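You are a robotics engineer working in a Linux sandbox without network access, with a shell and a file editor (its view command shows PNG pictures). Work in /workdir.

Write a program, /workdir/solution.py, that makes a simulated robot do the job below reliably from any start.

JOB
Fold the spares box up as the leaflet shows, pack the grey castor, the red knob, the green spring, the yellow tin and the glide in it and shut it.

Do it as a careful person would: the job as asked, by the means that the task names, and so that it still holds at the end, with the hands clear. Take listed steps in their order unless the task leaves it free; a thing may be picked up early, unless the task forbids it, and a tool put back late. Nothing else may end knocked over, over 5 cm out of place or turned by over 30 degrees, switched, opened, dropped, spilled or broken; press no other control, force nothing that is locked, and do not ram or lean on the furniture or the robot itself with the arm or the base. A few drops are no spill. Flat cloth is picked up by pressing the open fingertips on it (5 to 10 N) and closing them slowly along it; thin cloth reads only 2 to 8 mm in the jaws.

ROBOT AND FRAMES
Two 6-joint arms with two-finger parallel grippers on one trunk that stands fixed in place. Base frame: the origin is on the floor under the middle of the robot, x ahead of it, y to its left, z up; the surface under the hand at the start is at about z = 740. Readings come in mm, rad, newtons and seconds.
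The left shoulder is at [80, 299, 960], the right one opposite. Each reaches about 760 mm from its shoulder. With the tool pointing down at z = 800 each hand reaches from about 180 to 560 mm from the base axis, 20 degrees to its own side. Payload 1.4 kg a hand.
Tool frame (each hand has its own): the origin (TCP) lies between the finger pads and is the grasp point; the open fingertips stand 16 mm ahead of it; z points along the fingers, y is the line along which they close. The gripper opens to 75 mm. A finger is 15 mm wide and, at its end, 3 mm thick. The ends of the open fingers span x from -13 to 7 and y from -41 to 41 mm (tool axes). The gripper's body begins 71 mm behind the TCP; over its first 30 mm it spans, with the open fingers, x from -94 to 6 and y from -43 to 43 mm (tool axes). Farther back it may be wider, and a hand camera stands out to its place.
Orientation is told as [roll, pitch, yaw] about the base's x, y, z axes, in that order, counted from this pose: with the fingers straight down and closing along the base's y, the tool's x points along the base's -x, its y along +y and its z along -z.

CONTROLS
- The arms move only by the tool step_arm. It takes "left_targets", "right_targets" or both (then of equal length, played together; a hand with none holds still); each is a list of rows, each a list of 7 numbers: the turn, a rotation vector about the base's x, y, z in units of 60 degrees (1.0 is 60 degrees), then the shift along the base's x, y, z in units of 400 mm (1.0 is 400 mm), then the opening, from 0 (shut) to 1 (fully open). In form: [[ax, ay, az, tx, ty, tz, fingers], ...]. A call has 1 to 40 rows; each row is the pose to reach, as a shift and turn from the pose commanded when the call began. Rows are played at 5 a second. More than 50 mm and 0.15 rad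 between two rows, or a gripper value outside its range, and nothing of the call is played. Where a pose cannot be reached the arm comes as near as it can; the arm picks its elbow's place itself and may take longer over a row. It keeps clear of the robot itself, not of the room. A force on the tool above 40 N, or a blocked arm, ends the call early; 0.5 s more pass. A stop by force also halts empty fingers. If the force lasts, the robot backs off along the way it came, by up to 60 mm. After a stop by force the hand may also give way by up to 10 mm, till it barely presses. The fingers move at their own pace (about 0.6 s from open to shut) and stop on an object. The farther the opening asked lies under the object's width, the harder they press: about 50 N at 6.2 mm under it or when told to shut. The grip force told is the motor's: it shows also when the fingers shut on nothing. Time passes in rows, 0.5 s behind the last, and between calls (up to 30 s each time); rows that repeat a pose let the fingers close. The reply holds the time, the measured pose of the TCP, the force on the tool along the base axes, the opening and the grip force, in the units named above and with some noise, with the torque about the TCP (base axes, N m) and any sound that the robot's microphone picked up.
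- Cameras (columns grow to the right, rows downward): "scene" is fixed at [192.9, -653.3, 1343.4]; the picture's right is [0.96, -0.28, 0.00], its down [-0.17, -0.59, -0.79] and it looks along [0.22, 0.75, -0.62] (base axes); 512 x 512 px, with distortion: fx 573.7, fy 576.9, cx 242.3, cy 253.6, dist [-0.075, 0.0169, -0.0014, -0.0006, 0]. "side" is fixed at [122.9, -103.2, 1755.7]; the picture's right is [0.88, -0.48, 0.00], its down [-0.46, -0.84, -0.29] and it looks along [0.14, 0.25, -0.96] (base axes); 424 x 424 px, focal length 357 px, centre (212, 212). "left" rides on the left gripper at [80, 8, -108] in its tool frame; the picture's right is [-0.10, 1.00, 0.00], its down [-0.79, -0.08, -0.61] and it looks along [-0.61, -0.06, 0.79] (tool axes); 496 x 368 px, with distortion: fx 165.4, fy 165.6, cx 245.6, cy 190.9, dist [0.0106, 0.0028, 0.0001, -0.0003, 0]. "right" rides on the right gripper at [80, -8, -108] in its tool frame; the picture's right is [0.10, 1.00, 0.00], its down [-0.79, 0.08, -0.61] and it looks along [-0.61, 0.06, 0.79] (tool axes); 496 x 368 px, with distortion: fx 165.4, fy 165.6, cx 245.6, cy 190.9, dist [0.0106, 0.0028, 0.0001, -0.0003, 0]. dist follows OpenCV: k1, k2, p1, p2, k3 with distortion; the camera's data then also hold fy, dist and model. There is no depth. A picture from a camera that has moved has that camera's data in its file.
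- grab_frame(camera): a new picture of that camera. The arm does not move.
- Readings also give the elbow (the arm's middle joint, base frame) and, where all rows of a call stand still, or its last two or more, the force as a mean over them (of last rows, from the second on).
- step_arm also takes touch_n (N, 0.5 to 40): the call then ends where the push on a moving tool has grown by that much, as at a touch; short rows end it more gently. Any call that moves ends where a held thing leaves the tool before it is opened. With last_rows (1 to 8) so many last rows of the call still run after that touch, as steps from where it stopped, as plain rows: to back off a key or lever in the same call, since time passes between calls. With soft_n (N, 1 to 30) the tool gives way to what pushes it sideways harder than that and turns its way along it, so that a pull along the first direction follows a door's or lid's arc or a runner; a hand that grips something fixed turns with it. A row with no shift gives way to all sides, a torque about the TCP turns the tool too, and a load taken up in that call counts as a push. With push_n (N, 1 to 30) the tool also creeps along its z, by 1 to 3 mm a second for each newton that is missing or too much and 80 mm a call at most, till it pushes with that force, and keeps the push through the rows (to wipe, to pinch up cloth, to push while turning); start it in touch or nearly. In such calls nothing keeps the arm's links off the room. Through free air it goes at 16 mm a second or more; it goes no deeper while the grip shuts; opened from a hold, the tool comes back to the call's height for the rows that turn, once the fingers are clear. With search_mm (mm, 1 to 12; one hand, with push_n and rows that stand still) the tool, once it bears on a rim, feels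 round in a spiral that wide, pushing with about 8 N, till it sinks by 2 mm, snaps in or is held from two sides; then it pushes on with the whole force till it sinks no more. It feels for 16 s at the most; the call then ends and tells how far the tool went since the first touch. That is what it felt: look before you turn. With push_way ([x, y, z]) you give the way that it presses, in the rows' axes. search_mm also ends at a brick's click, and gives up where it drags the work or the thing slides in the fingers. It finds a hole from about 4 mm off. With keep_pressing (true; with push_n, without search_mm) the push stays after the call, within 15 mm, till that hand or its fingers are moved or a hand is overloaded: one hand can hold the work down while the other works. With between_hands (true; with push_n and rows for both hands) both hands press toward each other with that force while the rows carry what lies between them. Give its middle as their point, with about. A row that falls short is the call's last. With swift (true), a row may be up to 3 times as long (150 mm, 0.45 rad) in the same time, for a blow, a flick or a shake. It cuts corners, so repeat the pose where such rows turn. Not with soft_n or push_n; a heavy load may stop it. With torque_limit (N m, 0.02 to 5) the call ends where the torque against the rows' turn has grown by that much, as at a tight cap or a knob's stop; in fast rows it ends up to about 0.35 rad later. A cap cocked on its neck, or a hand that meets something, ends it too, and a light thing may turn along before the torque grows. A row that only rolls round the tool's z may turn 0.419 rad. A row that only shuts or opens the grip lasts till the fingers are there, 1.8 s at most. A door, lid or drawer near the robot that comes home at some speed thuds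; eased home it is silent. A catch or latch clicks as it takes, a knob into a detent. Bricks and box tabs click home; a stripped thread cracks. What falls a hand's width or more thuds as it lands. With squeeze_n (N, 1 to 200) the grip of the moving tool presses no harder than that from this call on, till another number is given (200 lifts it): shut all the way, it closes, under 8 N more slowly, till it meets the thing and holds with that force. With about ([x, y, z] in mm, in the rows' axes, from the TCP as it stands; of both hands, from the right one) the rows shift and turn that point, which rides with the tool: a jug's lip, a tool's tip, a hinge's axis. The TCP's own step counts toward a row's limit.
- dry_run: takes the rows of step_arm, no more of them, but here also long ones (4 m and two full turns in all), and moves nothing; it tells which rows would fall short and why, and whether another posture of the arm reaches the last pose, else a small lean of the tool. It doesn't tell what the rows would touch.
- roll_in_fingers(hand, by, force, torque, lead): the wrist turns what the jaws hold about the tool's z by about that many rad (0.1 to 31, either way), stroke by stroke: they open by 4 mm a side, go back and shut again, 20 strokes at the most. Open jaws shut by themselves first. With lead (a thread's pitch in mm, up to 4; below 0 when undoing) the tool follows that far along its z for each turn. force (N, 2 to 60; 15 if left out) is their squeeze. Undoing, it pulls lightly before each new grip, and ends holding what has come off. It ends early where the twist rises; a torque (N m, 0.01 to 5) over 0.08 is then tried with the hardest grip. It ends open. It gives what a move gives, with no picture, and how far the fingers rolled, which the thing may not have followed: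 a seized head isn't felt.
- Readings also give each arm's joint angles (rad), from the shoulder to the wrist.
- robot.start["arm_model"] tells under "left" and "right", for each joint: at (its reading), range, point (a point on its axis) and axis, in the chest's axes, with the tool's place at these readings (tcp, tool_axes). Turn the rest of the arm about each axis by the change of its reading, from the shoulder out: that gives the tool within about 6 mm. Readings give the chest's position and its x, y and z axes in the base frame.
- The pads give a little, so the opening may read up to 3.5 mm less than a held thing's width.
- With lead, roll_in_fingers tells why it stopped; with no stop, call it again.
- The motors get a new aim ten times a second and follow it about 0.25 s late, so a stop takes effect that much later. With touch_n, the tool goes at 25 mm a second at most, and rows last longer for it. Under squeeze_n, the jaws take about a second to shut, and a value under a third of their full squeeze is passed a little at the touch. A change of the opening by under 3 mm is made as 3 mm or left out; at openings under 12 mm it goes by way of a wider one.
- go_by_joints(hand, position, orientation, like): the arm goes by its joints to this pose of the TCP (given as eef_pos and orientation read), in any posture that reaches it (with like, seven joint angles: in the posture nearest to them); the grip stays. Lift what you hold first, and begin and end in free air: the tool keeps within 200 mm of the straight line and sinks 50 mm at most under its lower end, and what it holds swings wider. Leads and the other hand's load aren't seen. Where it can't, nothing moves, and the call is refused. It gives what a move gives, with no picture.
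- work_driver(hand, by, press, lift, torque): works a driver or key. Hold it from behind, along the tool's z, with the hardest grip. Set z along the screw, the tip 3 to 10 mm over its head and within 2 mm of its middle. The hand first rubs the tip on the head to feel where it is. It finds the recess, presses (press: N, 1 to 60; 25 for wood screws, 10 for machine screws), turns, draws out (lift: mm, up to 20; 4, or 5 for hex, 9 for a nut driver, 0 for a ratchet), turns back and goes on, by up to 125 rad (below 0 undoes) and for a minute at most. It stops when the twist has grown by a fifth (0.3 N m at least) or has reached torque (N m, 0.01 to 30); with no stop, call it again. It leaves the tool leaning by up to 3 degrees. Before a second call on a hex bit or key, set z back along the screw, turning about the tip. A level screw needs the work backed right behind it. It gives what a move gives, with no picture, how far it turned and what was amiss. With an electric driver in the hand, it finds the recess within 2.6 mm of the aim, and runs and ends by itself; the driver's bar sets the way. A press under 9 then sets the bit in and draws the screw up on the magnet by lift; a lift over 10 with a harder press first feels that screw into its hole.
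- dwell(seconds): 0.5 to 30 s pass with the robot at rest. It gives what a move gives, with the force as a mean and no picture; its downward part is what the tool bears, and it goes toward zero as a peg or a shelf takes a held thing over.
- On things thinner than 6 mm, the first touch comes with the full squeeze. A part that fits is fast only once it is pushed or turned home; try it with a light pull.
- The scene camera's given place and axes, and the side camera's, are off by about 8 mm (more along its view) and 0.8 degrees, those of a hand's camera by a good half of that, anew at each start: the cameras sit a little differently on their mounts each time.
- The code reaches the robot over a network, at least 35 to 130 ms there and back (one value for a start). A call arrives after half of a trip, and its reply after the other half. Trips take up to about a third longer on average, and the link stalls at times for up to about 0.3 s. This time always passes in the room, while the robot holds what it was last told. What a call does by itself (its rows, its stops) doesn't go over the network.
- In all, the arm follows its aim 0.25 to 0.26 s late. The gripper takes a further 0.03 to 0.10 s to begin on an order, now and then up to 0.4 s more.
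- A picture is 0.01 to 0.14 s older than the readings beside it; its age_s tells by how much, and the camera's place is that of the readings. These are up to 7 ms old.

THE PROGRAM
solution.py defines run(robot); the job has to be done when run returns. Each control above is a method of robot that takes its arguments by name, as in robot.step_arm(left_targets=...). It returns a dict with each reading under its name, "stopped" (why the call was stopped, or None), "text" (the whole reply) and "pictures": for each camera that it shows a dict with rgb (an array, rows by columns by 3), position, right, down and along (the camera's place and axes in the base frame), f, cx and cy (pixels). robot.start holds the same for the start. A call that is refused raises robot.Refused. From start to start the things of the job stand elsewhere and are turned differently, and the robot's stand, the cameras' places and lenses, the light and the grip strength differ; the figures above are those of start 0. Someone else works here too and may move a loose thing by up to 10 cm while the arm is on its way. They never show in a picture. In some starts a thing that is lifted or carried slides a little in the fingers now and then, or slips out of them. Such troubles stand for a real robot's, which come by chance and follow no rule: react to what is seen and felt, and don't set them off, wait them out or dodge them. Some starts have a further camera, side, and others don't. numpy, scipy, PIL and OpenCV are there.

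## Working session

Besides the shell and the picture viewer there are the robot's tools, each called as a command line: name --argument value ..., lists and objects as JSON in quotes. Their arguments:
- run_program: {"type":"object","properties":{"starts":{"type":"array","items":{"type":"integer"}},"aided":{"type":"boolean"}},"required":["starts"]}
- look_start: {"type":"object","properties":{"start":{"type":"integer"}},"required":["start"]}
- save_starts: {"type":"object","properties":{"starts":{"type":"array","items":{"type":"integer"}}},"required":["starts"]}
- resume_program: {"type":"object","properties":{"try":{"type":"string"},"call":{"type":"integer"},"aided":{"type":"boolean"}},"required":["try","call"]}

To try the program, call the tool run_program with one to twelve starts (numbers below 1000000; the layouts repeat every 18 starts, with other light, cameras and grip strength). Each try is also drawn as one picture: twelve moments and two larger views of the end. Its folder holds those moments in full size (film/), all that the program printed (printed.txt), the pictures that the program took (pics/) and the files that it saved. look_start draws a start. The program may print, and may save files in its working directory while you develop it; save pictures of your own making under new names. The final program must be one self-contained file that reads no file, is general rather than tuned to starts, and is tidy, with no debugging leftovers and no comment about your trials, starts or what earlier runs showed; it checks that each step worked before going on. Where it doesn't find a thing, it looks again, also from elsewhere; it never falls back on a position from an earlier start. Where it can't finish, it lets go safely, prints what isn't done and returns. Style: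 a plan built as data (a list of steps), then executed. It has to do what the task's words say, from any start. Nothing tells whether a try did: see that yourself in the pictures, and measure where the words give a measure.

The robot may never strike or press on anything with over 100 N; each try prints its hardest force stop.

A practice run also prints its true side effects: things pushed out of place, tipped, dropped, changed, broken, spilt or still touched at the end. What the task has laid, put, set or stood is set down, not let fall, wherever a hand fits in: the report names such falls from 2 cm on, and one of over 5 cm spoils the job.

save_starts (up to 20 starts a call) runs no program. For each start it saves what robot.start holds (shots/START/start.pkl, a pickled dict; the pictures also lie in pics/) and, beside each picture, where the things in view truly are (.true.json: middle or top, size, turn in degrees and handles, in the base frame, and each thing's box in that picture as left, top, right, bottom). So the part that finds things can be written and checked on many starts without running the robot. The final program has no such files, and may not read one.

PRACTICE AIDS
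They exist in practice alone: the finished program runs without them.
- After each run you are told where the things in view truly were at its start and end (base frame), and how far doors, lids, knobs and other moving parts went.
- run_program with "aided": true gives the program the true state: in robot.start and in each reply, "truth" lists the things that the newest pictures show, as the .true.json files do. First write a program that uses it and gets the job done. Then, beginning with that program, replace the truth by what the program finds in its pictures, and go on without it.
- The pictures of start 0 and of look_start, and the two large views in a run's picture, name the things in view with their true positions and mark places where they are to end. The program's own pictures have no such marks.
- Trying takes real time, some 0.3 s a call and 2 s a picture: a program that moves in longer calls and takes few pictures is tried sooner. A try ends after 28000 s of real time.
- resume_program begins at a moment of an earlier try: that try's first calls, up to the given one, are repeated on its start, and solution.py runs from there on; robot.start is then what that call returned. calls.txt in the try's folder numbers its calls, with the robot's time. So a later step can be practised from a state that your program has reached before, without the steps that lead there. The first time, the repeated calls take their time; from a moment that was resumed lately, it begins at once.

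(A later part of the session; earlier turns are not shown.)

```bash
cd /workdir; cat src/e_find.py
```

```text
from d_plan import *
# ---------------------------------------------------------------- finding things on the table

CELL = 2.0
TABLE_TOP = np.stack(np.meshgrid(np.arange(80, 860, CELL), np.arange(-640, 640, CELL), indexing='ij'), -1)
PAD = np.array([-1, 0, 7.0])
TABLE_GREY, CARD_BROWN = (1, 1, 1), (1.2, 0.98, 0.74)
LEAFLET_HALF, LEAFLET_LEAN = 210, rad(30)
LEAFLET = np.array([[-np.cos(LEAFLET_LEAN), 0, np.sin(LEAFLET_LEAN), 0], [1, 0, 0, 200], [0, 0, 1, 270],
                    [0, 1, 0, LEAFLET_HALF], [0, -1, 0, LEAFLET_HALF]])


def square(half, cell):
    return np.stack(np.meshgrid(*[np.arange(-(half // cell), half // cell + 1) * cell] * 2, indexing='ij'), -1)


def plan_view(lens, places, height):
    """The picture as it falls on these places of a level plane over the table, and how well each is seen."""
    points = apply(inverse(lens.pose), vec(places[..., 0], places[..., 1], TABLE + height))
    return sample(lens.image, lens.pixels(points)), lens.shows(points, 2) * (300 / np.linalg.norm(points, axis=-1)) ** 6


def overview(lenses, height):
    """The table from above, put together from several pictures, and where it was seen."""
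    views = [plan_view(lens, TABLE_TOP, height) for lens in lenses]
    total = sum(weight for _, weight in views)
    return np.float32(sum(rgb * weight[..., None] for rgb, weight in views) / (total[..., None] + 1e-12)), total > 0


def paint(canvas, cell, points, eye, height, colour):
    """Fill the outline of a convex body as it falls, seen from `eye`, on a plan view centred on the origin."""
    fallen = eye + (points - eye) * (eye[2] - height) / np.maximum(eye[2] - points[:, 2:], 20)
    cv2.fillConvexPoly(canvas, cv2.convexHull(np.int32(8 * (fallen[:, 1::-1] / cell + len(canvas) // 2))), colour, shift=3)


def best_match(pairs, turns):
    """Where, and how turned, patterns gather most from their views of the table: the share and (x, y, turn)."""
    best = -np.inf, None
    for angle in turns:
        score = 0
        for evidence, pattern in pairs:
            M = cv2.getRotationMatrix2D((len(pattern) // 2,) * 2, np.degrees(angle), 1)
            score += cv2.filter2D(np.float32(evidence[::2, ::2]), -1, cv2.warpAffine(pattern, M, pattern.shape),
                                  borderType=cv2.BORDER_CONSTANT) / abs(pattern).sum() / len(pairs)
        if score.max() > best[0]:
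            best = score.max(), np.r_[TABLE_TOP[::2, ::2].reshape(-1, 2)[score.argmax()], angle]
    return best


def card_evidence(rgb, seen):
    return np.clip((0.12 - abs(warmth(rgb) - 0.25)) / 0.04, -1, 1) * (seen > 0)


def card_mask(eye, folds, cell):
    """Where the card falls on the table, seen from a point in the box frame."""
    card = np.zeros((2 * int(380 // cell) + 1,) * 2, np.float32)
    for name, frame in panel_frames(folds).items():
        paint(card, cell, apply(frame, vec(*PANELS[name].corners.T, 0)), eye, 2, 1)
    return card


def card_pattern(eye, folds):
    """The card (1) and the table round it (-1)."""
    card = card_mask(eye, folds, 2 * CELL)
    return 2 * card - cv2.dilate(card, np.ones((15, 15)))


def find_leaflet(lenses):
    """The pose of the middle of the leaflet's foot, a bright edge of known length, or None."""
    rgb, seen = overview(lenses, 0)
    light = cv2.blur(rgb[..., 1] + rgb[..., 2] / 2, (3, 3))
    step = np.roll(light, -2, 0) / (np.roll(light, 2, 0) + 1)
    evidence = np.clip((step - 1.15) / 0.2, 0, 1) * np.roll(seen & (warmth(rgb) < 0.14), 3, 0)
    x, y = np.moveaxis(abs(square(LEAFLET_HALF + 60, 2 * CELL)), -1, 0)
    share, found = best_match([(evidence, np.float32((x < 1) * np.where(y < LEAFLET_HALF, 1, -1)))], rad(np.arange(-40, 41)))
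    return flat_pose(*found) if share > 0.4 else None


def rings(*sizes):
    """Points of level circles, each given by its radius and height."""
    angles = rad(np.arange(0, 360, 18))
    return np.vstack([vec(r * np.cos(angles), r * np.sin(angles), z) for r, z in sizes])


def rod(radius, start, stop, y, z):
    return rings((radius, start), (radius, stop))[:, ::-1] + [0, y, z]


def tones(rgb):
    """Brightness and two hues, on scales where shade only adds a constant."""
    r, g, b = np.moveaxis(np.log(rgb + 0.06), -1, 0)
    return np.float32(np.stack([(r + g + b) / 3, 1.5 * (r - g), g - b], -1))


@dataclass
class Spare:
    """A part to be packed: its coloured convex pieces, painted in this order, and where it lies."""
    pieces: list
    balls: list               # (x, y, radius) of upright cylinders that hold it
    grip_height: float
    width: float
    period: float = 0.0       # the turn in degrees after which it looks the same; 0 if it is round
    grips: tuple = ()         # the hand's yaws on it that give a good hold, if it is not round
    pose: np.ndarray = None

    def __post_init__(self):
        self.grips = (*self.grips, *np.add(self.grips, 180))
        self.balls = np.array(self.balls, float)
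        self.top = max(points[:, 2].max() for points, _ in self.pieces)

    def grasp(self, yaw, lean):
        return place(spin(2, rad(yaw)) @ hand(0, lean), self.grip_height * UP, PAD)

    def distance(self, points):
        x, y, z = beyond(points, moved(np.eye(3, 4), self.pose))
        beside = np.min([np.sqrt((x - a) ** 2 + (y - b) ** 2) - radius for a, b, radius in self.balls], 0)
        return np.sqrt(np.maximum(beside, 0) ** 2 + np.maximum(z - self.top, 0) ** 2)

    def match(self, lens, near, reach, floor=0.0, cell=1.25):
        """How well, and at which pose, the part fits a picture within `reach` of a place."""
        places = near + square(reach + 55, cell)
        rgb, seen = plan_view(lens, places, floor + 20)
        if not seen.any():
            return 0.0, None
        ground = np.median(rgb[seen > 0], 0)
        view = tones(np.where(seen[..., None] > 0, rgb, ground) / ground[1])
        eye, best = lens.pose[:3, 3] - [*near, TABLE + floor], (0.0, None)
        for yaw in rad(np.arange(0, self.period, 10) if self.period else [0]):
            canvas = np.zeros(square(55, cell).shape[:2] + (3,), np.float32)
            for points, colour in self.pieces:
                paint(canvas, cell, points @ spin(2, yaw).T, eye, 20, colour)
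            body = canvas[..., 0] > 0
            canvas[~body] = CARD_BROWN if floor else TABLE_GREY
            mask = cv2.dilate(np.uint8(body), cv2.getStructuringElement(cv2.MORPH_ELLIPSE, (int(16 / cell) | 1,) * 2))
            score = cv2.matchTemplate(view, cv2.blur(tones(canvas), (3, 3)), cv2.TM_CCOEFF_NORMED, mask=mask)
            score[~(abs(score) <= 1)] = 0
            if score.max() > best[0]:
                i, j = np.array(np.unravel_index(score.argmax(), score.shape)) + len(canvas) // 2
                best = score.max(), shift(0, 0, floor) @ flat_pose(*places[i, j], yaw)
        return best


def make_spares():
    dark, metal = (0.36, 0.36, 0.38), (1.15, 1.1, 0.95)
    return {'grey castor': Spare([(rings((21, 0), (21, 40)), (0.6, 0.6, 0.6)), (rod(7.5, -10, 26, 18, 20), dark),
                                  (rod(5.5, 26, 46, 18, 20), metal), (rings((20.5, 40)), (1.15, 1.15, 1.15)),
                                  (rings((14.5, 40)), (0.5, 0.5, 0.53))],
                                 [(0, 2, 24), (22, 18, 9), (39, 18, 8)], 18, 45, 360, (-20, 0, 20, 40, 60)),
            'red knob': Spare([(rings((21.5, 0), (21.5, 32)), (1.4, 0.38, 0.33))], [(0, 0, 22)], 16, 43),
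            'green spring': Spare([(rod(13.5, -18, 18, 0, 13.5), (0.3, 0.66, 0.34))], [(-7, 0, 16), (7, 0, 16)], 13, 27, 180, (-20, 0, 20)),
            'yellow tin': Spare([(rings((23.5, 0), (23.5, 22)), (1.45, 1.1, 0.3))], [(0, 0, 24)], 12, 47),
            'glide': Spare([(rings((21, 0), (21, 6), (8, 17)), dark), (rings((5, 18), (5, 40)), metal)], [(0, 0, 21)], 30, 10)}


def blobs(lenses, count=14):
    """The places on the table that stand out most, in colour or darkness, from all that lies round them."""
    rgb, seen = overview(lenses, 20)
    view = tones(rgb / np.median(rgb[seen]))
    middle = cv2.blur(view, (13, 13))
    around = [np.roll(middle, np.int32(np.round(22 * vec(np.cos(a), np.sin(a), 0)[:2])), (0, 1)) for a in rad(np.arange(0, 360, 30))]
    contrast = np.percentile(np.linalg.norm(middle - around, axis=-1), 20, axis=0) * cv2.erode(np.uint8(seen), np.ones((15, 15)))
    peaks = contrast * (contrast == cv2.dilate(contrast, np.ones((21, 21))))
    return TABLE_TOP.reshape(-1, 2)[np.argsort(-peaks.ravel())[:count]]


def best_lens(lenses, near):
    return max(lenses, key=lambda lens: np.percentile(plan_view(lens, near + square(35, 7), 20)[1], 5))


class Finder(Hands):
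    """Looking at the table."""

    FIRST_VIEWS = [((295, 300, 930), 0, 0), ((400, 200, 1020), -10, 14), ((380, 170, 960), -65, 0)]
    MORE_VIEWS = [((430, 370, 990), 0, 20), ((270, 430, 930), 45, 0), ((310, 130, 960), -20, 0)]
    CLOSE_VIEWS = [((350, 150, 880), 0, 0), ((320, 170, 840), -50, 0), ((340, 180, 825), 10, 20)]

    def views(self, views):
        """Pictures by both hands; a view is the left fingertips' place, yaw and lean, mirrored for the right."""
        lenses = []
        for point, yaw, lean in views:
            goals = {arm: place(hand(yaw * arm.side, lean), np.multiply(point, [1, arm.side, 1])) for arm in self.arms}
            ready = [arm for arm in self.arms if self.margins(self.shapes(arm, arm.joints(goals[arm]), OPEN)).min() > 0.8]
            for arm in 2 * sorted(ready, key=lambda arm: arm.side * arm.plan[1, 3]):
                if gap(arm.plan, goals[arm])[0] > 15 or arm.opening < OPEN:
                    self.travel(arm, goals[arm], OPEN).wait(2)
                    self.play()
            lenses += map(self.picture, ready)
        return lenses

    def place_leaflet(self):
        """Find the leaflet in the first pictures, with the cameras as they are now calibrated."""
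        for lens in self.first_lenses:
            lens.pose = self.belief.camera(lens, self.belief.x)
        leaflet = find_leaflet(self.first_lenses)
        self.obstacles = [] if leaflet is None else [moved(LEAFLET, leaflet)]

    def find_blank(self, lenses):
        flat = card_pattern(1e4 * UP, {})
        share, found = best_match([(card_evidence(*overview(lenses, 2)), flat)], rad(np.arange(-180, 180, 4)))
        self.belief.expect(Belief.PLACE, found, [15, 15, 0.06])
        self.belief.expect_folds(dict.fromkeys(CREASES, 0), 0.3)
        return share > 0.35 and self.fit(lenses)

    def find_spares(self, lenses, names):
        """Give each of these spares the place where it fits best; says whether all were found."""
        fits = []
        for near in blobs(lenses):
            if all(solid_distance(vec(*near, TABLE + 10), planes) > 0 for planes in self.obstacles):
                lens, floor = best_lens(lenses, near), 2 * HALF * self.on_card(near)
                fits += [(*spare.match(lens, near, 16, floor), name) for name, spare in self.spares.items()]
        found = {}
        for score, pose, name in sorted(fits, key=lambda fit: -fit[0]):
            if score > 0.6 and name not in found and all(gap(pose, other)[0] > 25 for other in found.values()):
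                found[name] = pose
        for name in names:
            self.spares[name].pose = found.get(name)
        return set(names) <= set(found)

    def on_card(self, point):
        local = apply(inverse(self.belief.box()), vec(*point, TABLE))
        return any(card_distance(local, name, frame) < 2 and frame[2, 2] > 0.9
                   for name, frame in panel_frames(self.belief.folds()).items())

    def survey(self):
        """Find the blank, the leaflet and the spares, and calibrate both arms on the blank's outline."""
        self.spares, self.obstacles, lenses = make_spares(), [], self.views(self.FIRST_VIEWS)
        if not self.find_blank(lenses):
            lenses += self.views(self.MORE_VIEWS)
            if not self.find_blank(lenses):
                raise Trouble('the blank was not found')
        outline = apply(self.belief.box(), edge_points(panel_frames({})))
        self.first_edge, self.middle = outline[:, 0].min(), outline[:, 1].mean()
        self.first_lenses = lenses
        self.place_leaflet()
        for lens in self.views(self.CLOSE_VIEWS):
            self.fit([lens])
        self.place_leaflet()
        self.seek(list(self.spares), lenses)

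    def seek(self, names, lenses):
        if not self.find_spares(lenses, names):
            more = self.views(self.MORE_VIEWS)
            self.fit(more)
            if not self.find_spares(lenses + more, names):
                raise Trouble('not found: ' + ', '.join(name for name in names if self.spares[name].pose is None))

    def likeliest(self, lenses, guesses):
        """Of these guesses at some creases and the present belief, the one that best explains where card is seen."""
        box, places, folds = self.belief.box(), square(380, CELL), self.belief.folds()
        places = apply(box, vec(places[..., 0], places[..., 1], 0))[..., :2]
        guesses = [{name: folds[name] for name in guesses[0]}, *guesses]
        scores = 15.0 * (np.arange(len(guesses)) == 0)
        for lens in lenses:
            evidence = card_evidence(*plan_view(lens, places, 2))
            eye = apply(inverse(box), lens.pose[:3, 3])
            scores += [np.sum(evidence * card_mask(eye, folds | guess, CELL)) for guess in guesses]
        return guesses[scores.argmax()]

    def telling_views(self, arm, creases):
        """Poses of a hand, first those from which the card's outline tells most about these creases."""
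        box, folds = self.belief.box(), self.belief.folds()
        x, y, z, yaw = grid(range(-160, 161, 80), range(-160, 321, 80), (120, 190), range(-135, 181, 45)).T
        poses = box @ place(hand(yaw), vec(x, y, z))
        poses = poses[(joint_room(arm.joints(poses)) > 0.15) & (poses[:, 1, 3] * arm.side > -120)]
        poses = poses[self.margins(self.shapes(arm, arm.joints(poses), 0)).min(1) > 2.5]
        frames, lens, worth = panel_frames(folds), self.sights[arm], []
        points = np.array([edge_points(panel_frames(folds | bent)) for bent in ({}, *[{c: folds[c] + 1} for c in creases])])
        for pose in poses:
            V = inverse(pose @ MOUNT[arm.name]) @ box
            index, pixels, normals = silhouette(lens, {name: V @ T for name, T in frames.items()}, 3)
            motion = np.sum((lens.pixels(apply(V, points[1:, index])) - pixels) * normals, -1)
            worth.append(np.log(len(index) + 1) + np.sum(np.log(abs(motion).sum(1) + 0.5) / np.arange(1, len(creases) + 1)))
        return poses[np.argsort(worth)[::-1]]

    def view_box(self, creases):
        """A telling picture by each hand, while the other keeps out of the way."""
        lenses = []
        for arm in sorted(self.arms, key=lambda arm: arm.side * arm.plan[1, 3]):
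            self.park(self.other(arm))
            for pose in self.telling_views(arm, creases)[:1]:
                self.travel(arm, pose, 0).wait(2)
                self.play()
                lenses.append(self.picture(arm))
        return lenses

    def inspect(self, doubts=()):
        """Look at the box with both hands: where it lies now, and which guess of each list of doubts holds."""
        creases = [name for guesses in doubts for name in guesses[0]]
        for attempt in range(2):
            lenses = self.views(self.FIRST_VIEWS[:2]) if attempt else self.view_box(creases)
            for moved_ in (False, True):
                if moved_:
                    self.find_box(lenses)
                for guesses in doubts * min(len(doubts), 2):
                    self.belief.expect_folds(self.likeliest(lenses, guesses), 4)
                if self.fit(lenses):
                    return lenses
        raise Trouble('the box does not look as it should')

    def find_box(self, lenses):
        for spread in (40, 8):
            to_box = inverse(self.belief.box())
            pairs = [(card_evidence(*plan_view(lens, TABLE_TOP, 2)),
                      card_pattern(apply(to_box, lens.pose[:3, 3]), self.belief.folds())) for lens in lenses]
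            _, found = best_match(pairs, self.belief.x[2] + rad(np.linspace(-spread, spread, 17)))
            self.belief.expect(Belief.PLACE, found, [7, 7, 0.04])
```

```bash
cd /workdir; cat src/e_move.py
```

```text
from e_find import *
# ---------------------------------------------------------------- holding, sliding and carrying

SHUT = np.vstack([FINGER, FINGER * [1, -1, 1, 1]])
FLOOR = 2 * HALF
INSIDE = np.array([[-80, -52], [80, 63]])  # the part of the floor that wings and flap leave free
LEANS = (-10, 5, 20, 32, 44)
HANDY = np.array([405, -15])               # where the arms get at all sides of the box


def stands_out(R, direction, depth=12):
    """How far the last `depth` mm of the shut fingers stand out from their tip in this direction."""
    near = SHUT[SHUT[:, 2] > TIP[2] - depth]
    way = times(np.swapaxes(R, -1, -2), direction)
    return np.max(way @ (near[:, :3] - TIP).T + near[:, 3], -1)


def clear(move, offset, **more):
    """A waypoint beside another, with no push."""
    return replace(move, pose=rigid(p=offset) @ move.pose, force=np.zeros(3), torque=np.zeros(3), **more)


def stations(way, step):
    """Places (x, y, yaw) of the box along a way, about `step` apart."""
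    legs = [np.linspace(a, b, int(np.linalg.norm((b - a) * [1, 1, 250]) / step) + 2)[1:] for a, b in zip(way, way[1:])]
    return np.vstack([way[0], *legs])


class Mover(Finder):
    """Strokes that hold the card down, slide it, and carry the spares."""

    handling = False

    def lying(self):
        """The panels that lie on the table, or nearly."""
        return tuple(name for name, T in panel_frames(self.belief.folds()).items() if T[2, 2] > 0.9)

    def holding(self, xs, ys, best, on_wall=False, leans=(-28, 0, 28), way=()):
        """Shut fingers press the card down at one of these places, if they can near `best`, and lead it along `way`."""
        touches = ('front', 'top', 'inner', 'flap', 'left front ear', 'right front ear') if on_wall else self.lying()

        def moves(arm, options):
            x, y, yaw, lean_x, lean_y = options.T
            R, box = hand(yaw, lean_x, lean_y), self.belief.box()
            low = FLOOR + WALL * on_wall + stands_out(R, -UP)
            over = [Move(box @ place(R, vec(x, y, low + z)), step=20, touches=touches * (z < 20)) for z in (70, 12, 0)]
            down, press = replace(over[2], force=-11 * UP, step=3, pause=1), arm.firmest(over[2].pose)
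            cost = np.hypot(lean_x, lean_y) / 80 + on_wall * np.cos(rad(yaw)) ** 2 / 2
            if len(way):
                return [*over[:2], replace(down, cost=cost),
                        *[replace(down, pose=flat_pose(*to) @ inverse(box) @ down.pose, box=flat_pose(*to)) for to in way[1:]]]
            return [*over[:2], down, replace(over[2], force=vec(0, 0, -press), cost=cost + (19 - press) / 5)]

        def mismatch(options, work):
            return np.hypot(*(options[:, :2] - best(work)).T) / 80

        options, frames = grid(xs, ys, range(-135, 181, 45), (-20, 0, 20), leans), panel_frames(self.belief.folds())
        off_card = np.min([card_distance(options[:, :3] * [1, 1, 0], name, frames[name]) for name in self.lying()], 0)
        return Stroke(options[(off_card < 2) | on_wall], moves, mismatch)

    def chosen(self, stroke, hold=None, arms=None):
        choice = self.choose(stroke, hold, arms)[1]
        if choice is None:
            raise Trouble('no room for the hands')
        return choice

    def begin(self, stroke, hold=None):
        """Choose a stroke, take hold, look from its first pose; returns the arm, its moves and the holder."""
        arm, option, held = self.chosen(stroke, hold)
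        holder = self.other(arm) if hold else None
        if holder:
            first = hold.moves(holder, held)[0]
            self.travel(holder, first.pose, 0).wait(1)
            self.play()
            self.look(holder)
            *down, press = hold.moves(holder, held)
            self.follow(holder, down)
            self.play()
            self.note('hold', holder)
            holder.go(holder.pose(), press.push())
            self.play()
        else:
            self.park(self.other(arm))
        first = stroke.moves(arm, option)[0]
        self.travel(arm, first.pose, first.opening).wait(1)
        self.play()
        self.look(arm)
        return arm, stroke.moves(arm, option), holder

    def end(self, holder):
        if holder:
            holder.rise(18)
            self.play()
        self.belief.loosen(4)

    def slide(self, way):
        """Both hands press on the card, far apart, and lead it along a way of places (x, y, yaw)."""
        front = self.holding((-35, 0, 35), (-105, -35), None, way=way)
        lid = self.holding((-35, 0, 35), (170, 215), lambda work: (0, 215), way=way)
        arm, option, held = self.chosen(front, lid)
        strokes = {arm: (front, option), self.other(arm): (lid, held)}
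        for arm, (stroke, option) in strokes.items():
            self.travel(arm, stroke.moves(arm, option)[0].pose, 0).wait(1)
            self.play()
        for arm in strokes:
            self.look(arm)
        for arm, (stroke, option) in strokes.items():
            self.follow(arm, stroke.moves(arm, option)[:3])
        self.play()
        grips = {arm: inverse(self.belief.box()) @ arm.pose() for arm in strokes}
        pulls = {arm: np.zeros(2) for arm in strokes}
        for station in [*stations([self.belief.x[Belief.PLACE], *way[1:]], 10)[1:], *[way[-1]] * 3]:
            for arm, grip in grips.items():
                arm.go(flat_pose(*station) @ grip, [*pulls[arm], -11]).wait(1)
            self.level()
            self.play()
            for arm, pull in pulls.items():
                lag = apply(arm.plan, TIP) - apply(arm.pose(), TIP)
                pull += 0.55 * np.linalg.solve(arm.softness(arm.plan)[:2, :2] + 0.3 * np.eye(2), lag[:2])
                pull /= max(np.linalg.norm(pull) / 13, 1)
                self.note('slide', arm)
        for arm in strokes:
            arm.go(arm.pose(), -9 * UP).rise(18)
        self.play()
        self.belief.expect(Belief.PLACE, way[-1], [10, 10, 0.05])
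        self.inspect()

    def card_points(self, places):
        """Points round the card's panels with the box at each of these places."""
        return apply(flat_pose(*np.transpose(places))[:, None], edge_points(panel_frames(self.belief.folds()))[::5])

    def way_to(self, goal):
        """A way for the box that keeps it off the leaflet and the shelf, or None."""
        start = self.belief.x[Belief.PLACE]
        nearer = [min(start[0], goal[0]) - back for back in (0, 25)]
        for via in [[], *[[np.r_[x, start[1:]]] for x in nearer], *[[np.r_[x, start[1:]], np.r_[x, goal[1:]]] for x in nearer]]:
            points = self.card_points(stations([start, *via, goal], 12))
            room = np.min([solid_distance(points, planes).min(1) for planes in [SHELF - [0, 0, 0, -4], *self.obstacles]], 0)
            if room[-1] > 14 and room.min() > min(room[0] - 0.5, 12):
                return [start, *via, goal]
        return None

    def near_card(self, way, wanted=30):
        """The spares on the table that the card would come close to on this way, or leave less room than wanted."""
        points = self.card_points(stations(way, 15))
        room = np.r_[np.full(len(points) - 1, 16), wanted]
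        return [name for name, spare in self.spares.items()
                if name not in self.packed and (spare.distance(points).min(1) < room).any()]

    def effort(self, strokes, goal, without=()):
        """What the strokes would cost with the box at this place and these spares out of the way."""
        trial = copy.copy(self)
        trial.belief, trial.spares = copy.deepcopy(self.belief), {k: v for k, v in self.spares.items() if k not in without}
        trial.belief.x[Belief.PLACE] = goal
        return strokes(trial) + max(self.first_edge + 50 - goal[0], 0) / 20  # the base stays where table was seen

    def make_room(self, strokes, easy):
        """Slide the box, and set spares aside, unless the strokes (a function that rates them) are easy as things lie."""
        for _ in range(3):
            cost = self.effort(strokes, self.belief.x[Belief.PLACE]) - 0.6
            if cost < easy:
                return
            self.place_leaflet()
            cost, way, blocking = self.better_place(strokes, cost, easy)
            if way is None:
                return
            for name in blocking:
                self.set_aside(name, way, self.spares[name].pose[:3, 3])
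            if len(way) > 1:
                self.slide([self.belief.x[Belief.PLACE], *way[1:]])
            easy = max(easy, cost) + 0.3

    def better_place(self, strokes, cost, easy):
        """What the strokes cost at a better place for the box, the way there, and the spares that are in that way."""
        here, best, tried = self.belief.x[Belief.PLACE], (cost, None, ()), 0
        straight = np.pi * np.round(here[2] / np.pi)
        goals = grid(range(325, 446, 20), HANDY[1] + np.arange(-120, 121, 40), straight + rad([-22, -14, -7, 0, 7, 14, 22]))
        odd = (np.linalg.norm((goals - [*HANDY, straight]) / [50, 150, 0.6], axis=1)
               + np.linalg.norm((goals - here) / [500, 500, 2], axis=1))
        ways = itertools.islice(filter(None, map(self.way_to, goals[np.argsort(odd)])), 24)
        for way, wanted in itertools.chain([([here], 30)], zip(ways, itertools.cycle([30] * 7 + [100])), [([here], 100)]):
            blocking = self.near_card(way, wanted)
            if len(way) == 1 and not blocking:
                continue
            cost, tried = self.effort(strokes, way[-1], blocking) + 0.2 * len(blocking), tried + 1
            if cost < best[0]:
                best = cost, way, blocking
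            if best[0] < easy + tried / 12:
                break
        return best

    def taking(self, name):
        """A spare is gripped from above and lifted; an option is the hand's yaw on it and its lean."""
        spare = self.spares[name]

        def moves(arm, options):
            yaw, lean = options.T
            wide = min(spare.width + 36, OPEN)

            def move(height, opening, **more):
                return Move(shift(0, 0, height) @ spare.pose @ spare.grasp(yaw, lean), opening, touches=(name,), **more)

            cost = abs(lean - 10) / 50 + np.minimum(abs(np.sin(rad(yaw))) * 2, 0.8) * bool(spare.period)
            return [move(70, OPEN, cost=cost), move(40, wide, pause=1), move(0, wide, step=8, pause=1),
                    move(0, spare.width, grip=OPEN, pause=5), move(60, spare.width, grip=OPEN, step=15)]

        return Stroke(grid(spare.grips or range(0, 360, 20), LEANS), moves)

    def setting(self, name, goals, costs):
        """A spare is set down; an option is the grasp and the number of one of these poses."""
        spare = self.spares[name]

        def moves(arm, options):
            yaw, lean, goal = options.T

            def move(height, free=0, **more):
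                pose = shift(0, 0, height) @ goals[np.int32(goal)] @ spare.grasp(yaw, lean)
                return Move(pose, spare.width + free, grip=OPEN * (free == 0), touches=(name,), **more)

            return [move(75, cost=costs[np.int32(goal)]), move(12, step=12), move(0, force=-1.5 * UP, step=3, pause=2),
                    move(0, 9, pause=3), move(70, 9, step=12)]

        return Stroke(grid(spare.grips or [0], LEANS, range(len(goals))), moves)

    def plan_carry(self, name, taking, setting):
        """The arm and grasp with which a spare is taken and set down most easily, and the ways to set it down then."""
        best, choice = np.inf, None
        for arm in self.arms:
            (takes, costs, _), (sets, set_costs, _) = (self.rate(arm, s.moves(arm, s.options)) for s in (taking, setting))
            for grasp, cost in zip(taking.options[takes], costs):
                same = (setting.options[sets, :2] == grasp * [bool(self.spares[name].period), 1]).all(1)
                if same.any() and cost + set_costs[same].min() < best:
                    best, choice = cost + set_costs[same].min(), (arm, grasp, replace(setting, options=setting.options[sets[same]]))
        if choice is None:
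            raise NoRoom(f'no hand can carry the {name} there')
        return choice

    def sight(self, arm, name):
        """Look for a spare where it should be; says how far off it is."""
        spare, lens = self.spares[name], self.picture(arm)
        self.fit([lens])
        for reach in (20, 120):
            score, pose = spare.match(lens, spare.pose[:2, 3], reach, spare.pose[2, 3] - TABLE)
            others = [other.pose for other in self.spares.values() if other is not spare and other.pose is not None]
            if score > 0.66 and all(gap(pose, other)[0] > 22 for other in others):
                if spare.period:
                    turns = [pose @ rigid(spin(2, a)) for a in rad(np.arange(0, 360, spare.period))]
                    pose = min(turns, key=lambda turned: gap(turned, spare.pose)[1])
                (distance, angle), spare.pose = gap(pose, spare.pose), pose
                return distance + 20 * angle
        raise Trouble(f'the {name} is not where it was')

    def carry(self, name, goals, costs):
        spare, taking, self.handling = self.spares[name], self.taking(name), True
        for _ in range(4):
            arm, grasp, setting = self.plan_carry(name, taking, self.setting(name, goals, costs))
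            self.park(self.other(arm))
            self.travel(arm, taking.moves(arm, grasp)[0].pose, OPEN).wait(2)
            self.play()
            if self.sight(arm, name) < 9:
                break
        self.follow(arm, taking.moves(arm, grasp)[1:2])
        self.play()
        if self.sight(arm, name) > 9:
            raise Trouble(f'the {name} has moved')
        _, above, down, grip, lift = taking.moves(arm, grasp)
        self.follow(arm, [above, down])
        self.play()
        self.bear(arm, name, [grip], squeeze_n=30)
        arm.load, arm.bulk = down, 26.0
        self.bear(arm, name, [lift])
        option = self.chosen(setting, arms=[arm])[1]
        self.travel(arm, setting.moves(arm, option)[0].pose).wait(2)
        self.bear(arm, name, [])
        self.fit([self.picture(arm)])
        moves = setting.moves(arm, option)
        self.bear(arm, name, moves[:3])
        arm.load, arm.bulk, spare.pose = None, 0.0, goals[int(option[2])]
        self.follow(arm, moves[3:])
        self.play(squeeze_n=UNLIMITED)
        self.sight(arm, name)
        self.handling = False

    def bear(self, arm, name, moves, **options):
        self.follow(arm, moves)
        self.play(**options)
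        self.check_load(arm, name)

    def check_load(self, arm, name):
        if not -8 < arm.width - self.spares[name].width < 14:
            raise Trouble(f'the {name} is not in the fingers')

    def set_aside(self, name, way, near):
        """Carry a spare to a free place near this point that is well clear of the box's way."""
        spare, last = self.spares[name], way[-1]
        places = np.array([*stations(way, 15), [*HANDY, np.pi * np.round(last[2] / np.pi)]])
        before_front = apply(flat_pose(*places[-2:].T), [0, -235, 0])
        card = np.vstack([self.card_points(places).reshape(-1, 3)[::3], before_front])
        spots = grid(np.arange(max(self.first_edge + 20, 240), 570, 20), self.middle + np.arange(-520, 521, 20), [TABLE + 10])
        room = [np.linalg.norm(spots[:, None] - card, axis=-1).min(1) - 15,
                *[solid_distance(spots, planes) - 30 for planes in self.obstacles],
                *[other.distance(spots) for other in self.spares.values() if other is not spare]]
        cost = np.linalg.norm(spots - near, axis=1) / 150 + np.exp((65 - np.min(room, 0)) / 12)
        best = np.argsort(cost)[:8]
        x, y, yaw = np.r_[tuple(np.c_[spots[best, :2], np.full(len(best), a)] for a in rad(np.arange(0, 360, 45)))].T
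        self.carry(name, flat_pose(x, y, yaw), np.tile(cost[best], 8))

    def pack(self, name, slot):
        """Set a spare down in the box, as near to its slot (x, y, yaw) as the others let it lie."""
        spare, box = self.spares[name], self.belief.box()
        offsets = grid(range(-120, 121, 6), range(-90, 91, 6), range(0, 360, 30))
        x, y, yaw = (slot + offsets).T
        local = rigid(spin(2, rad(yaw)), vec(x, y, FLOOR))
        centres, radii = apply(local[:, None], spare.balls * [1, 1, 0]), spare.balls[:, 2]
        to_walls = np.minimum(centres[..., :2] - INSIDE[0], INSIDE[1] - centres[..., :2]).min(-1) + 6
        room = np.min([to_walls, *[self.spares[other].distance(apply(box, centres)) for other in self.packed]], 0) - radii
        cost = np.hypot(*offsets.T[:2]) / 15 + np.exp((4 - room.min(1)) / 2)
        if spare.period:
            cost += 3 * np.sin(np.pi * offsets[:, 2] / spare.period) ** 2
        best = np.argsort(cost)[:200]
        try:
            self.carry(name, box @ local[best], cost[best])
        except NoRoom:
            self.set_aside(name, [self.belief.x[Belief.PLACE]], vec(box[0, 3], spare.pose[1, 3], TABLE))
            self.carry(name, box @ local[best], cost[best])
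        if not self.in_box(name):
            raise Trouble(f'the {name} does not lie well in the box')
        self.packed.append(name)

    def in_box(self, name):
        spare = self.spares[name]
        centres = apply(inverse(self.belief.box()) @ spare.pose, spare.balls * [1, 1, 0])[:, :2]
        return (np.minimum(centres - INSIDE[0], INSIDE[1] + [0, 10] - centres).min(1) - spare.balls[:, 2]).min() > -6
```

```bash
cd /workdir; cat src/f_fold.py
```

```text
from e_move import *
# ---------------------------------------------------------------- folding

FLAT = panel_frames({})
WINGS = ('left wing', 'right wing')
FRONT = ('front', 'top', 'inner')


def free_edge(name):
    """The middle and half the length of a panel's free edge, along its crease."""
    corners = apply(inverse(crease_frame(name)), vec(*PANELS[name].corners.T, 0))
    ends = corners[corners[:, 0] > PANELS[name].width - 0.5, 1]
    return ends.mean(), np.ptp(ends) / 2


def outward(angle):
    """Direction of a panel that is folded by this angle, and the normal of its outer face."""
    c, s = np.cos(rad(angle)), np.sin(rad(angle))
    return vec(c, 0, s), vec(s, 0, -c)


def overhang(R):
    """By how many degrees the fingers lean over an edge that they push towards -x."""
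    return np.degrees(np.arctan((stands_out(R, [-1, 0, 0], 25) - stands_out(R, [-1, 0, 0], 5)) / 21))


class Folder(Mover):
    """The strokes that fold the card."""

    def hinge(self, name):
        return self.belief.box() @ FLAT[name] @ crease_frame(name)

    def cracking(self, name):
        """One open finger pins the card beside a crease; the other grips the flap's edge and tips it up."""
        width, (middle, half) = PANELS[name].width, free_edge(name)
        span, lying = OPEN - 5, self.lying()

        def moves(arm, options):
            along, flip, lean, most = options.T
            F = self.hinge(name)

            def move(tilt, opening, height=0, down=0, inward=0, lift=0, **more):
                at = vec(np.where(lean * flip < 0, 5, -7) * (lean != 0), -flip * opening / 2, TIP[2])
                R = spin(1, -rad(tilt)) @ spin(0, rad(lean)) @ hand(-90 * flip)
                return Move(F @ place(R, vec(width - span, along, HALF + height), at), opening,
                            times(F[:3, :3], vec(-inward, 0, -down)), F[:3, 1] * -lift * opening, at,
                            touches=lying, **more)

            press = arm.firmest(move(0, OPEN).pose, move(0, OPEN).at)
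            cost = abs(along - middle) / 100 + abs(lean) / 20 + (19 - press) / 3 + (47 - most) / 25
            tips = [move(most * u, span, 0, press - k, 4 + 4 * k, 4 * k, grip=22)
                    for u, k in zip(np.linspace(0.06, 1, 10), np.minimum(1, np.arange(1, 11) / 4))]
            return [move(-3, OPEN, 50, cost=cost), move(-3, OPEN, 14, step=12), move(-3, OPEN, 0, step=3), move(-3, OPEN, 0, 8, lift=-3),
                    move(-3, OPEN, 0, press, lift=-3), move(-3, span, 0, press, 4, -3, grip=22, pause=5), *tips,
                    move(most, OPEN, 0, press - 4), move(0, OPEN), move(0, OPEN, 60)]

        if name == 'inner':
            return Stroke(grid(range(-24, 25, 12), (-1, 1), range(-24, 25, 8), [47]), moves)
        return Stroke(grid(middle + np.linspace(-1, 1, 5) * (half - 12), (-1, 1), range(-24, 25, 8), (27, 37, 47)), moves)

    def crack(self, name):
        arm, moves, _ = self.begin(self.cracking(name))
        for retry in range(3):
            outwards = rigid(p=2.5 * retry * self.hinge(name)[:3, 0])
            *land, press, grip = [replace(m, pose=outwards @ m.pose, torque=m.torque * (1 + 2 * retry)) for m in moves[1:6]]
            self.follow(arm, land)
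            self.play()
            self.note('touch', arm)
            self.follow(arm, [press, grip])
            self.play(squeeze_n=12)
            self.note('gripped', arm)
            if arm.width > 53 or retry == 2:
                break
            self.follow(arm, [replace(press, pause=2), land[1]])
        self.follow(arm, moves[6:-3])
        self.play()
        self.note('tipped', arm)
        self.follow(arm, moves[-3:-1])
        self.play()
        self.follow(arm, moves[-1:])
        self.play(squeeze_n=UNLIMITED)
        self.end(None)

    def pushing(self, root, name, folds, R, along, yields, overlap, share=0.85):
        """The shut fingers bear on a panel's edge or outer face while the crease `yields` gives way."""
        F, frames = self.hinge(root), panel_frames(self.belief.folds() | folds)
        to_root = inverse(frames[PANELS[root].parent] @ crease_frame(root))
        panel, crease = (to_root @ frames[n] @ crease_frame(n) for n in (name, yields))
        angle = (np.degrees(np.arctan2(panel[2, 0], panel[0, 0])) + 90) % 360 - 90
        edge = apply(panel, [PANELS[name].width, 0, -HALF])
        way, normal = outward(np.maximum(angle, 90 + np.degrees(np.arcsin(R[..., 0, 2]))))
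        tip = edge - (min(overlap, edge[2] + 1) if angle < 90 else overlap) * way + stands_out(R, -normal)[..., None] * normal + vec(0, along, 0)
        lever = edge - overlap * outward(angle)[0] * (angle > 85) - crease[:3, 3]
        slope = (np.degrees(np.arctan2(lever[2], lever[0])) + 90) % 360 - 90
        radial, across = outward(slope)
        need = share * crease_moment(yields, folds[yields] + 3, self.belief.folds()[yields]) / np.linalg.norm(lever)
        slant = np.clip(90 + overhang(R) - slope - 10, 0, 68)
        force = -need * (across + np.tan(rad(slant))[..., None] * radial)
        return Move(F @ place(R, tip), 0, times(F[:3, :3], force), folds=folds, touches=(name,), step=12)

    def folding_over(self, name, angle):
        """A raised flap is pushed over until it nearly lies on its neighbour, so that it springs back upright."""
        middle, half = free_edge(name)

        def moves(arm, options):
            along, R = options.T[0], hand(*options.T[1:])
            rest, away = max(self.belief.folds()[name], 6), self.hinge(name)[:3, 0]
            path = [self.pushing(name, name, {name: a}, R, along, name, 14) for a in np.linspace(rest, angle, 9)]
            cost = abs(along - middle) / 150 + (np.maximum(overhang(R) + 5, 0) / 18) ** 2 + np.hypot(*options.T[2:]) / 80
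            return [clear(path[0], 9 * away + 65 * UP, cost=cost), clear(path[0], 9 * away + 8 * UP, step=20),
                    clear(path[0], 9 * away, step=4), *path]

        options = grid(middle + np.linspace(-1, 1, 5) * (half - 12), range(-90, 91, 30), (-24, -12, 0, 12), (-20, 0, 20))
        return Stroke(options[overhang(hand(*options.T[1:])) < 24], moves)

    def drive(self, arm, holder, path, angles, lead=15):
        """Push along a path of moves no faster than the card follows; returns the angle that was reached."""
        tips = np.array([apply(move.pose, move.at) for move in path])
        reached, share, stuck = angles[0], 1.0, 0
        self.follow(arm, [replace(path[0], force=path[0].force / 2, step=3, pause=1)], holder)
        for tried in range(int(np.ptp(angles) / 8) + 6):
            self.play()
            here = apply(arm.pose(), arm.at)
            now = np.argmin(np.linalg.norm(tips - here, axis=1) + 99 * (abs(angles - reached) > 60))
            gained, reached = angles[now] - reached, angles[now]
            self.note(f'   {reached:.0f} s{share:.1f} {np.round(apply(inverse(self.belief.box()), tips[now]))}', arm)
            stuck = (stuck + 1) * (gained < 2 and tried > 0)
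            if reached > angles[-1] - 2 or stuck > 3:
                break
            if tried:
                share = np.clip(share + np.interp(gained / lead, [0.1, 0.6, 1, 1.5], [0.3, 0, 0, -0.3]), 0.4, 2.2)
            goal = np.argmin(abs(angles - reached - lead))
            stray = here - tips[now]
            stray *= np.interp(reached, [60, 90], [0.8, 0.3])
            ahead, force = tips[goal] + stray - here, share * path[goal].force
            soft = arm.softness(arm.plan, arm.at)
            scale = min(1, 26 / np.linalg.norm(force + np.linalg.solve(soft, ahead)), 90 / np.linalg.norm(ahead + soft @ force))
            pose = place(path[goal].pose[:3, :3], here + scale * ahead, arm.at)
            self.follow(arm, [replace(path[goal], pose=pose, force=scale * force, step=8)], holder)
        self.play()
        self.note('*driven', arm)
        return reached

    def holding_for(self, name):
        """Where to hold the card while this flap is folded over."""
        def beside(work):
            return apply(crease_frame(name), [-90, work[0], 0])[:2]

        if name.endswith('side'):
            return self.holding(np.array([-55, -25, 5]) * PANELS[name].way[0], (-62, -30, 0, 30, 62), beside)
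        if name == 'flap':
            return self.holding((-60, -30, 0, 30, 60), (160, 175, 190), beside)
        return self.holding(np.array([-60, -30, 0]) * PANELS[name].way[0], (142, 170, 200, 230, 260), beside)

    def fold_over(self, name, angle):
        arm, moves, holder = self.begin(self.folding_over(name, angle), self.holding_for(name))
        local, away = inverse(self.hinge(name)) @ moves[0].pose, self.hinge(name)[:3, 0]
        rest = max(self.belief.folds()[name], 6)

        def at(a, overlap=14, share=1.0):
            return self.pushing(name, name, {name: a}, local[:3, :3], apply(local, TIP)[1], name, overlap, share)

        self.follow(arm, moves[:3], holder)
        if rest < 22:
            angles, overlap = np.arange(rest, 62, 1.0), PANELS[name].width * np.sin(rad(rest)) + 1
            reached = self.drive(arm, holder, [at(a, overlap) for a in angles], angles)
            rest = max(rest, rest_after(reached))
            self.follow(arm, [at((rest + reached) / 2, overlap, 0.3), clear(at(rest, overlap), 7 * away),
                              clear(at(rest), 7 * away, step=4)], holder)
        angles = np.arange(rest, angle + 1, 1.0)
        reached = self.drive(arm, holder, [at(a) for a in angles], angles)
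        back = np.linspace(reached, rest_after(reached) - 8, 4)[1:]
        self.follow(arm, [*[at(a, share=u) for a, u in zip(back, (0.4, 0.15, 0))], clear(at(back[-1]), 8 * away + 45 * UP)], holder)
        self.play()
        self.end(holder)
        self.belief.expect_folds({name: rest_after(reached + 2)}, 6)

    def turning_ear(self, name, angle):
        """The ear is pinched from above and rolled round its upright crease, nearly on to the side wall."""
        s, t = PANELS[PANELS[name].parent].way[0], PANELS[name].way[1]

        def moves(arm, options):
            depth, flip, tilt, lean = options.T
            box, rest, back = self.belief.box(), self.belief.folds()[name], rest_after(angle)

            def move(a, opening=3, height=0, load=0.0, **more):
                yaw = rad(90 * t + s * t * a)
                point = vec(96.6 * s + 41 * np.cos(yaw), 73.3 * t + 41 * np.sin(yaw), WALL - depth + height)
                force = load / 2 / 41 * s * t * vec(-np.sin(yaw), np.cos(yaw), 0)
                return Move(box @ place(spin(2, yaw) @ hand(flip, tilt, lean), point), opening, box[:3, :3] @ force,
                            load / 2 * s * t * UP, folds={name: a}, touches=(name,), grip=3 * (opening == 3), **more)

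            cost = (20 - depth) / 30 + abs(tilt) / 100 + abs(lean) / 20
            return [move(rest, 40, 50, cost=cost), move(rest, 36, step=12), move(rest, pause=4),
                    *[move(a, load=crease_moment(name, a, rest)) for a in np.linspace(rest, angle, 9)[1:]],
                    move(angle, load=crease_moment(name, angle, rest), pause=6),
                    move((angle + back) / 2, load=60), move(back), move(back, 22, pause=2), move(back, 22, 50)]

        return Stroke(grid((14, 20), (0, 180), (-24, -12, 0, 12), (-9, 0, 9)), moves)

    def holding_anywhere(self):
        return self.holding((-50, 0, 50), (-165, -105, -40, 0, 40, 105, 165), lambda work: (0, 0))

    def ear_angle(self, name, arm):
        """How far an ear is turned, going by the place of the fingers that hold it."""
        s, t = PANELS[PANELS[name].parent].way[0], PANELS[name].way[1]
        x, y, _ = apply(inverse(self.belief.box()) @ arm.pose(), TIP) * [s, t, 1] - [96.6, 73.3, 0]
        return (np.degrees(np.arctan2(-x, y)) + 90) % 360 - 90

    def turn_ear(self, name, angle):
        arm, moves, holder = self.begin(self.turning_ear(name, angle), self.holding_anywhere())
        for part in (moves[:3], moves[3:-4]):
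            self.follow(arm, part)
            self.play()
            self.note('ear', arm)
            if arm.width < 1.0:
                raise Trouble(f'the {name} is not in the fingers')
        for more in (1.5, 2.0):
            if self.ear_angle(name, arm) < angle - 5:
                self.follow(arm, [replace(moves[-5], force=more * moves[-5].force, torque=more * moves[-5].torque)])
                self.play()
                self.note('ear more', arm)
        reached = min(self.ear_angle(name, arm) + 2, angle)
        self.follow(arm, moves[-4:])
        self.play()
        self.end(holder)
        self.belief.expect_folds({name: rest_after(reached)}, 3)

    def rolling_front(self):
        """One finger raises the front and rolls the inner wall over; then both squeeze the double wall at its foot."""
        span = 52
        touches = (*FRONT, 'left tab', 'right tab', 'left front ear', 'right front ear', 'base')

        def moves(arm, options):
            along, flip, lean = options.T
            F, R = self.hinge('front'), spin(0, rad(lean)) @ hand(90 * flip)
            front, top, inner = rest = [max(self.belief.folds()[name], 0) for name in FRONT]

            def lift(angles, yields='front', overlap=16, share=0.85):
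                move = self.pushing('front', 'inner', dict(zip(FRONT, angles)), R, along, yields, overlap, share)
                return replace(move, pose=rigid(p=F[:3, 0] * span / 2) @ move.pose, opening=span, touches=touches,
                               at=vec(0, flip * span / 2, TIP[2]), step=16)

            def straddle(angle, opening, height, down=0, **more):
                pose = place(R, vec(3 - opening / 2, along, height + stands_out(R, -UP, 4)))
                return Move(F @ pose, opening, -down * UP, folds=dict(zip(FRONT, (90, 90, angle))), touches=touches,
                            step=12, **more)

            first, away = lift(rest), F[:3, 0]
            path = [clear(first, 12 * away + 70 * UP, cost=abs(along) / 100 + abs(lean) / 25),
                    clear(first, 12 * away + 8 * UP, step=20), clear(first, 12 * away, step=4), replace(first, step=4)]
            if front < 15:
                front, low = 22, lift((22, top, inner), overlap=8)
                path += [*[lift((a, top + 7, inner + 6), overlap=8) for a in (8, 18, 30, 42, 54)],
                         lift((36, top + 3, inner + 3), overlap=8, share=0.3), clear(low, 5 * away),
                         clear(lift((22, top, inner)), 5 * away, step=4)]
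            return [*path, *[lift((a, top + 7, inner + 6)) for a in np.linspace(front + 8, 90, 6)],
                    *[lift((90, a, max(15, inner)), 'top') for a in (30, 45, 60, 75) if a > top + 7],
                    straddle(20, 46, 41, 3), straddle(33, 42, 30, 5), straddle(50, 39, 17, 7), straddle(60, 37, 4, 8, pause=1),
                    straddle(70, 28, 5), straddle(80, 19, 5), straddle(90, 10, 6, grip=10, pause=4),
                    straddle(90, 26, 8, pause=2), straddle(90, 26, 85)]

        return Stroke(grid((-20, 0, 20), (-1, 1), range(-24, 25, 8)), moves)

    def holding_base(self):
        return self.holding((-50, -25, 0, 25, 50), (15, 35, 55), lambda work: (0, 0))

    def roll_front(self):
        arm, moves, holder = self.begin(self.rolling_front(), self.holding_base())
        sink, squeeze, self.clicks = moves[-6], moves[-5:-2], 0
        self.follow(arm, moves[:-6], holder)
        for attempt in range(4):
            for down in (8, 13, 18):
                self.follow(arm, [replace(sink, force=-down * UP)], holder)
                self.play()
                self.note('*sunk', arm)
                if apply(arm.pose(), TIP)[2] < apply(sink.pose, TIP)[2] + 6 - 2 * attempt:
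                    break
            self.follow(arm, squeeze, holder)
            self.play()
            self.note('*rolled', arm)
            if arm.width < 13:
                break
        self.follow(arm, moves[-2:], holder)
        self.play()
        self.end(holder)
        self.belief.expect_folds(dict.fromkeys(FRONT, 90), 2)

    def press_tabs(self, along):
        """Press on the double wall's top, so that the tabs at its foot go into their slots."""
        arm, moves, _ = self.begin(self.holding([along], [-71], None, on_wall=True))
        self.follow(arm, moves)
        arm.wait(3)
        self.play()
        self.note('*pressed', arm)
        arm.rise(40)
        self.play()
        self.end(None)
```

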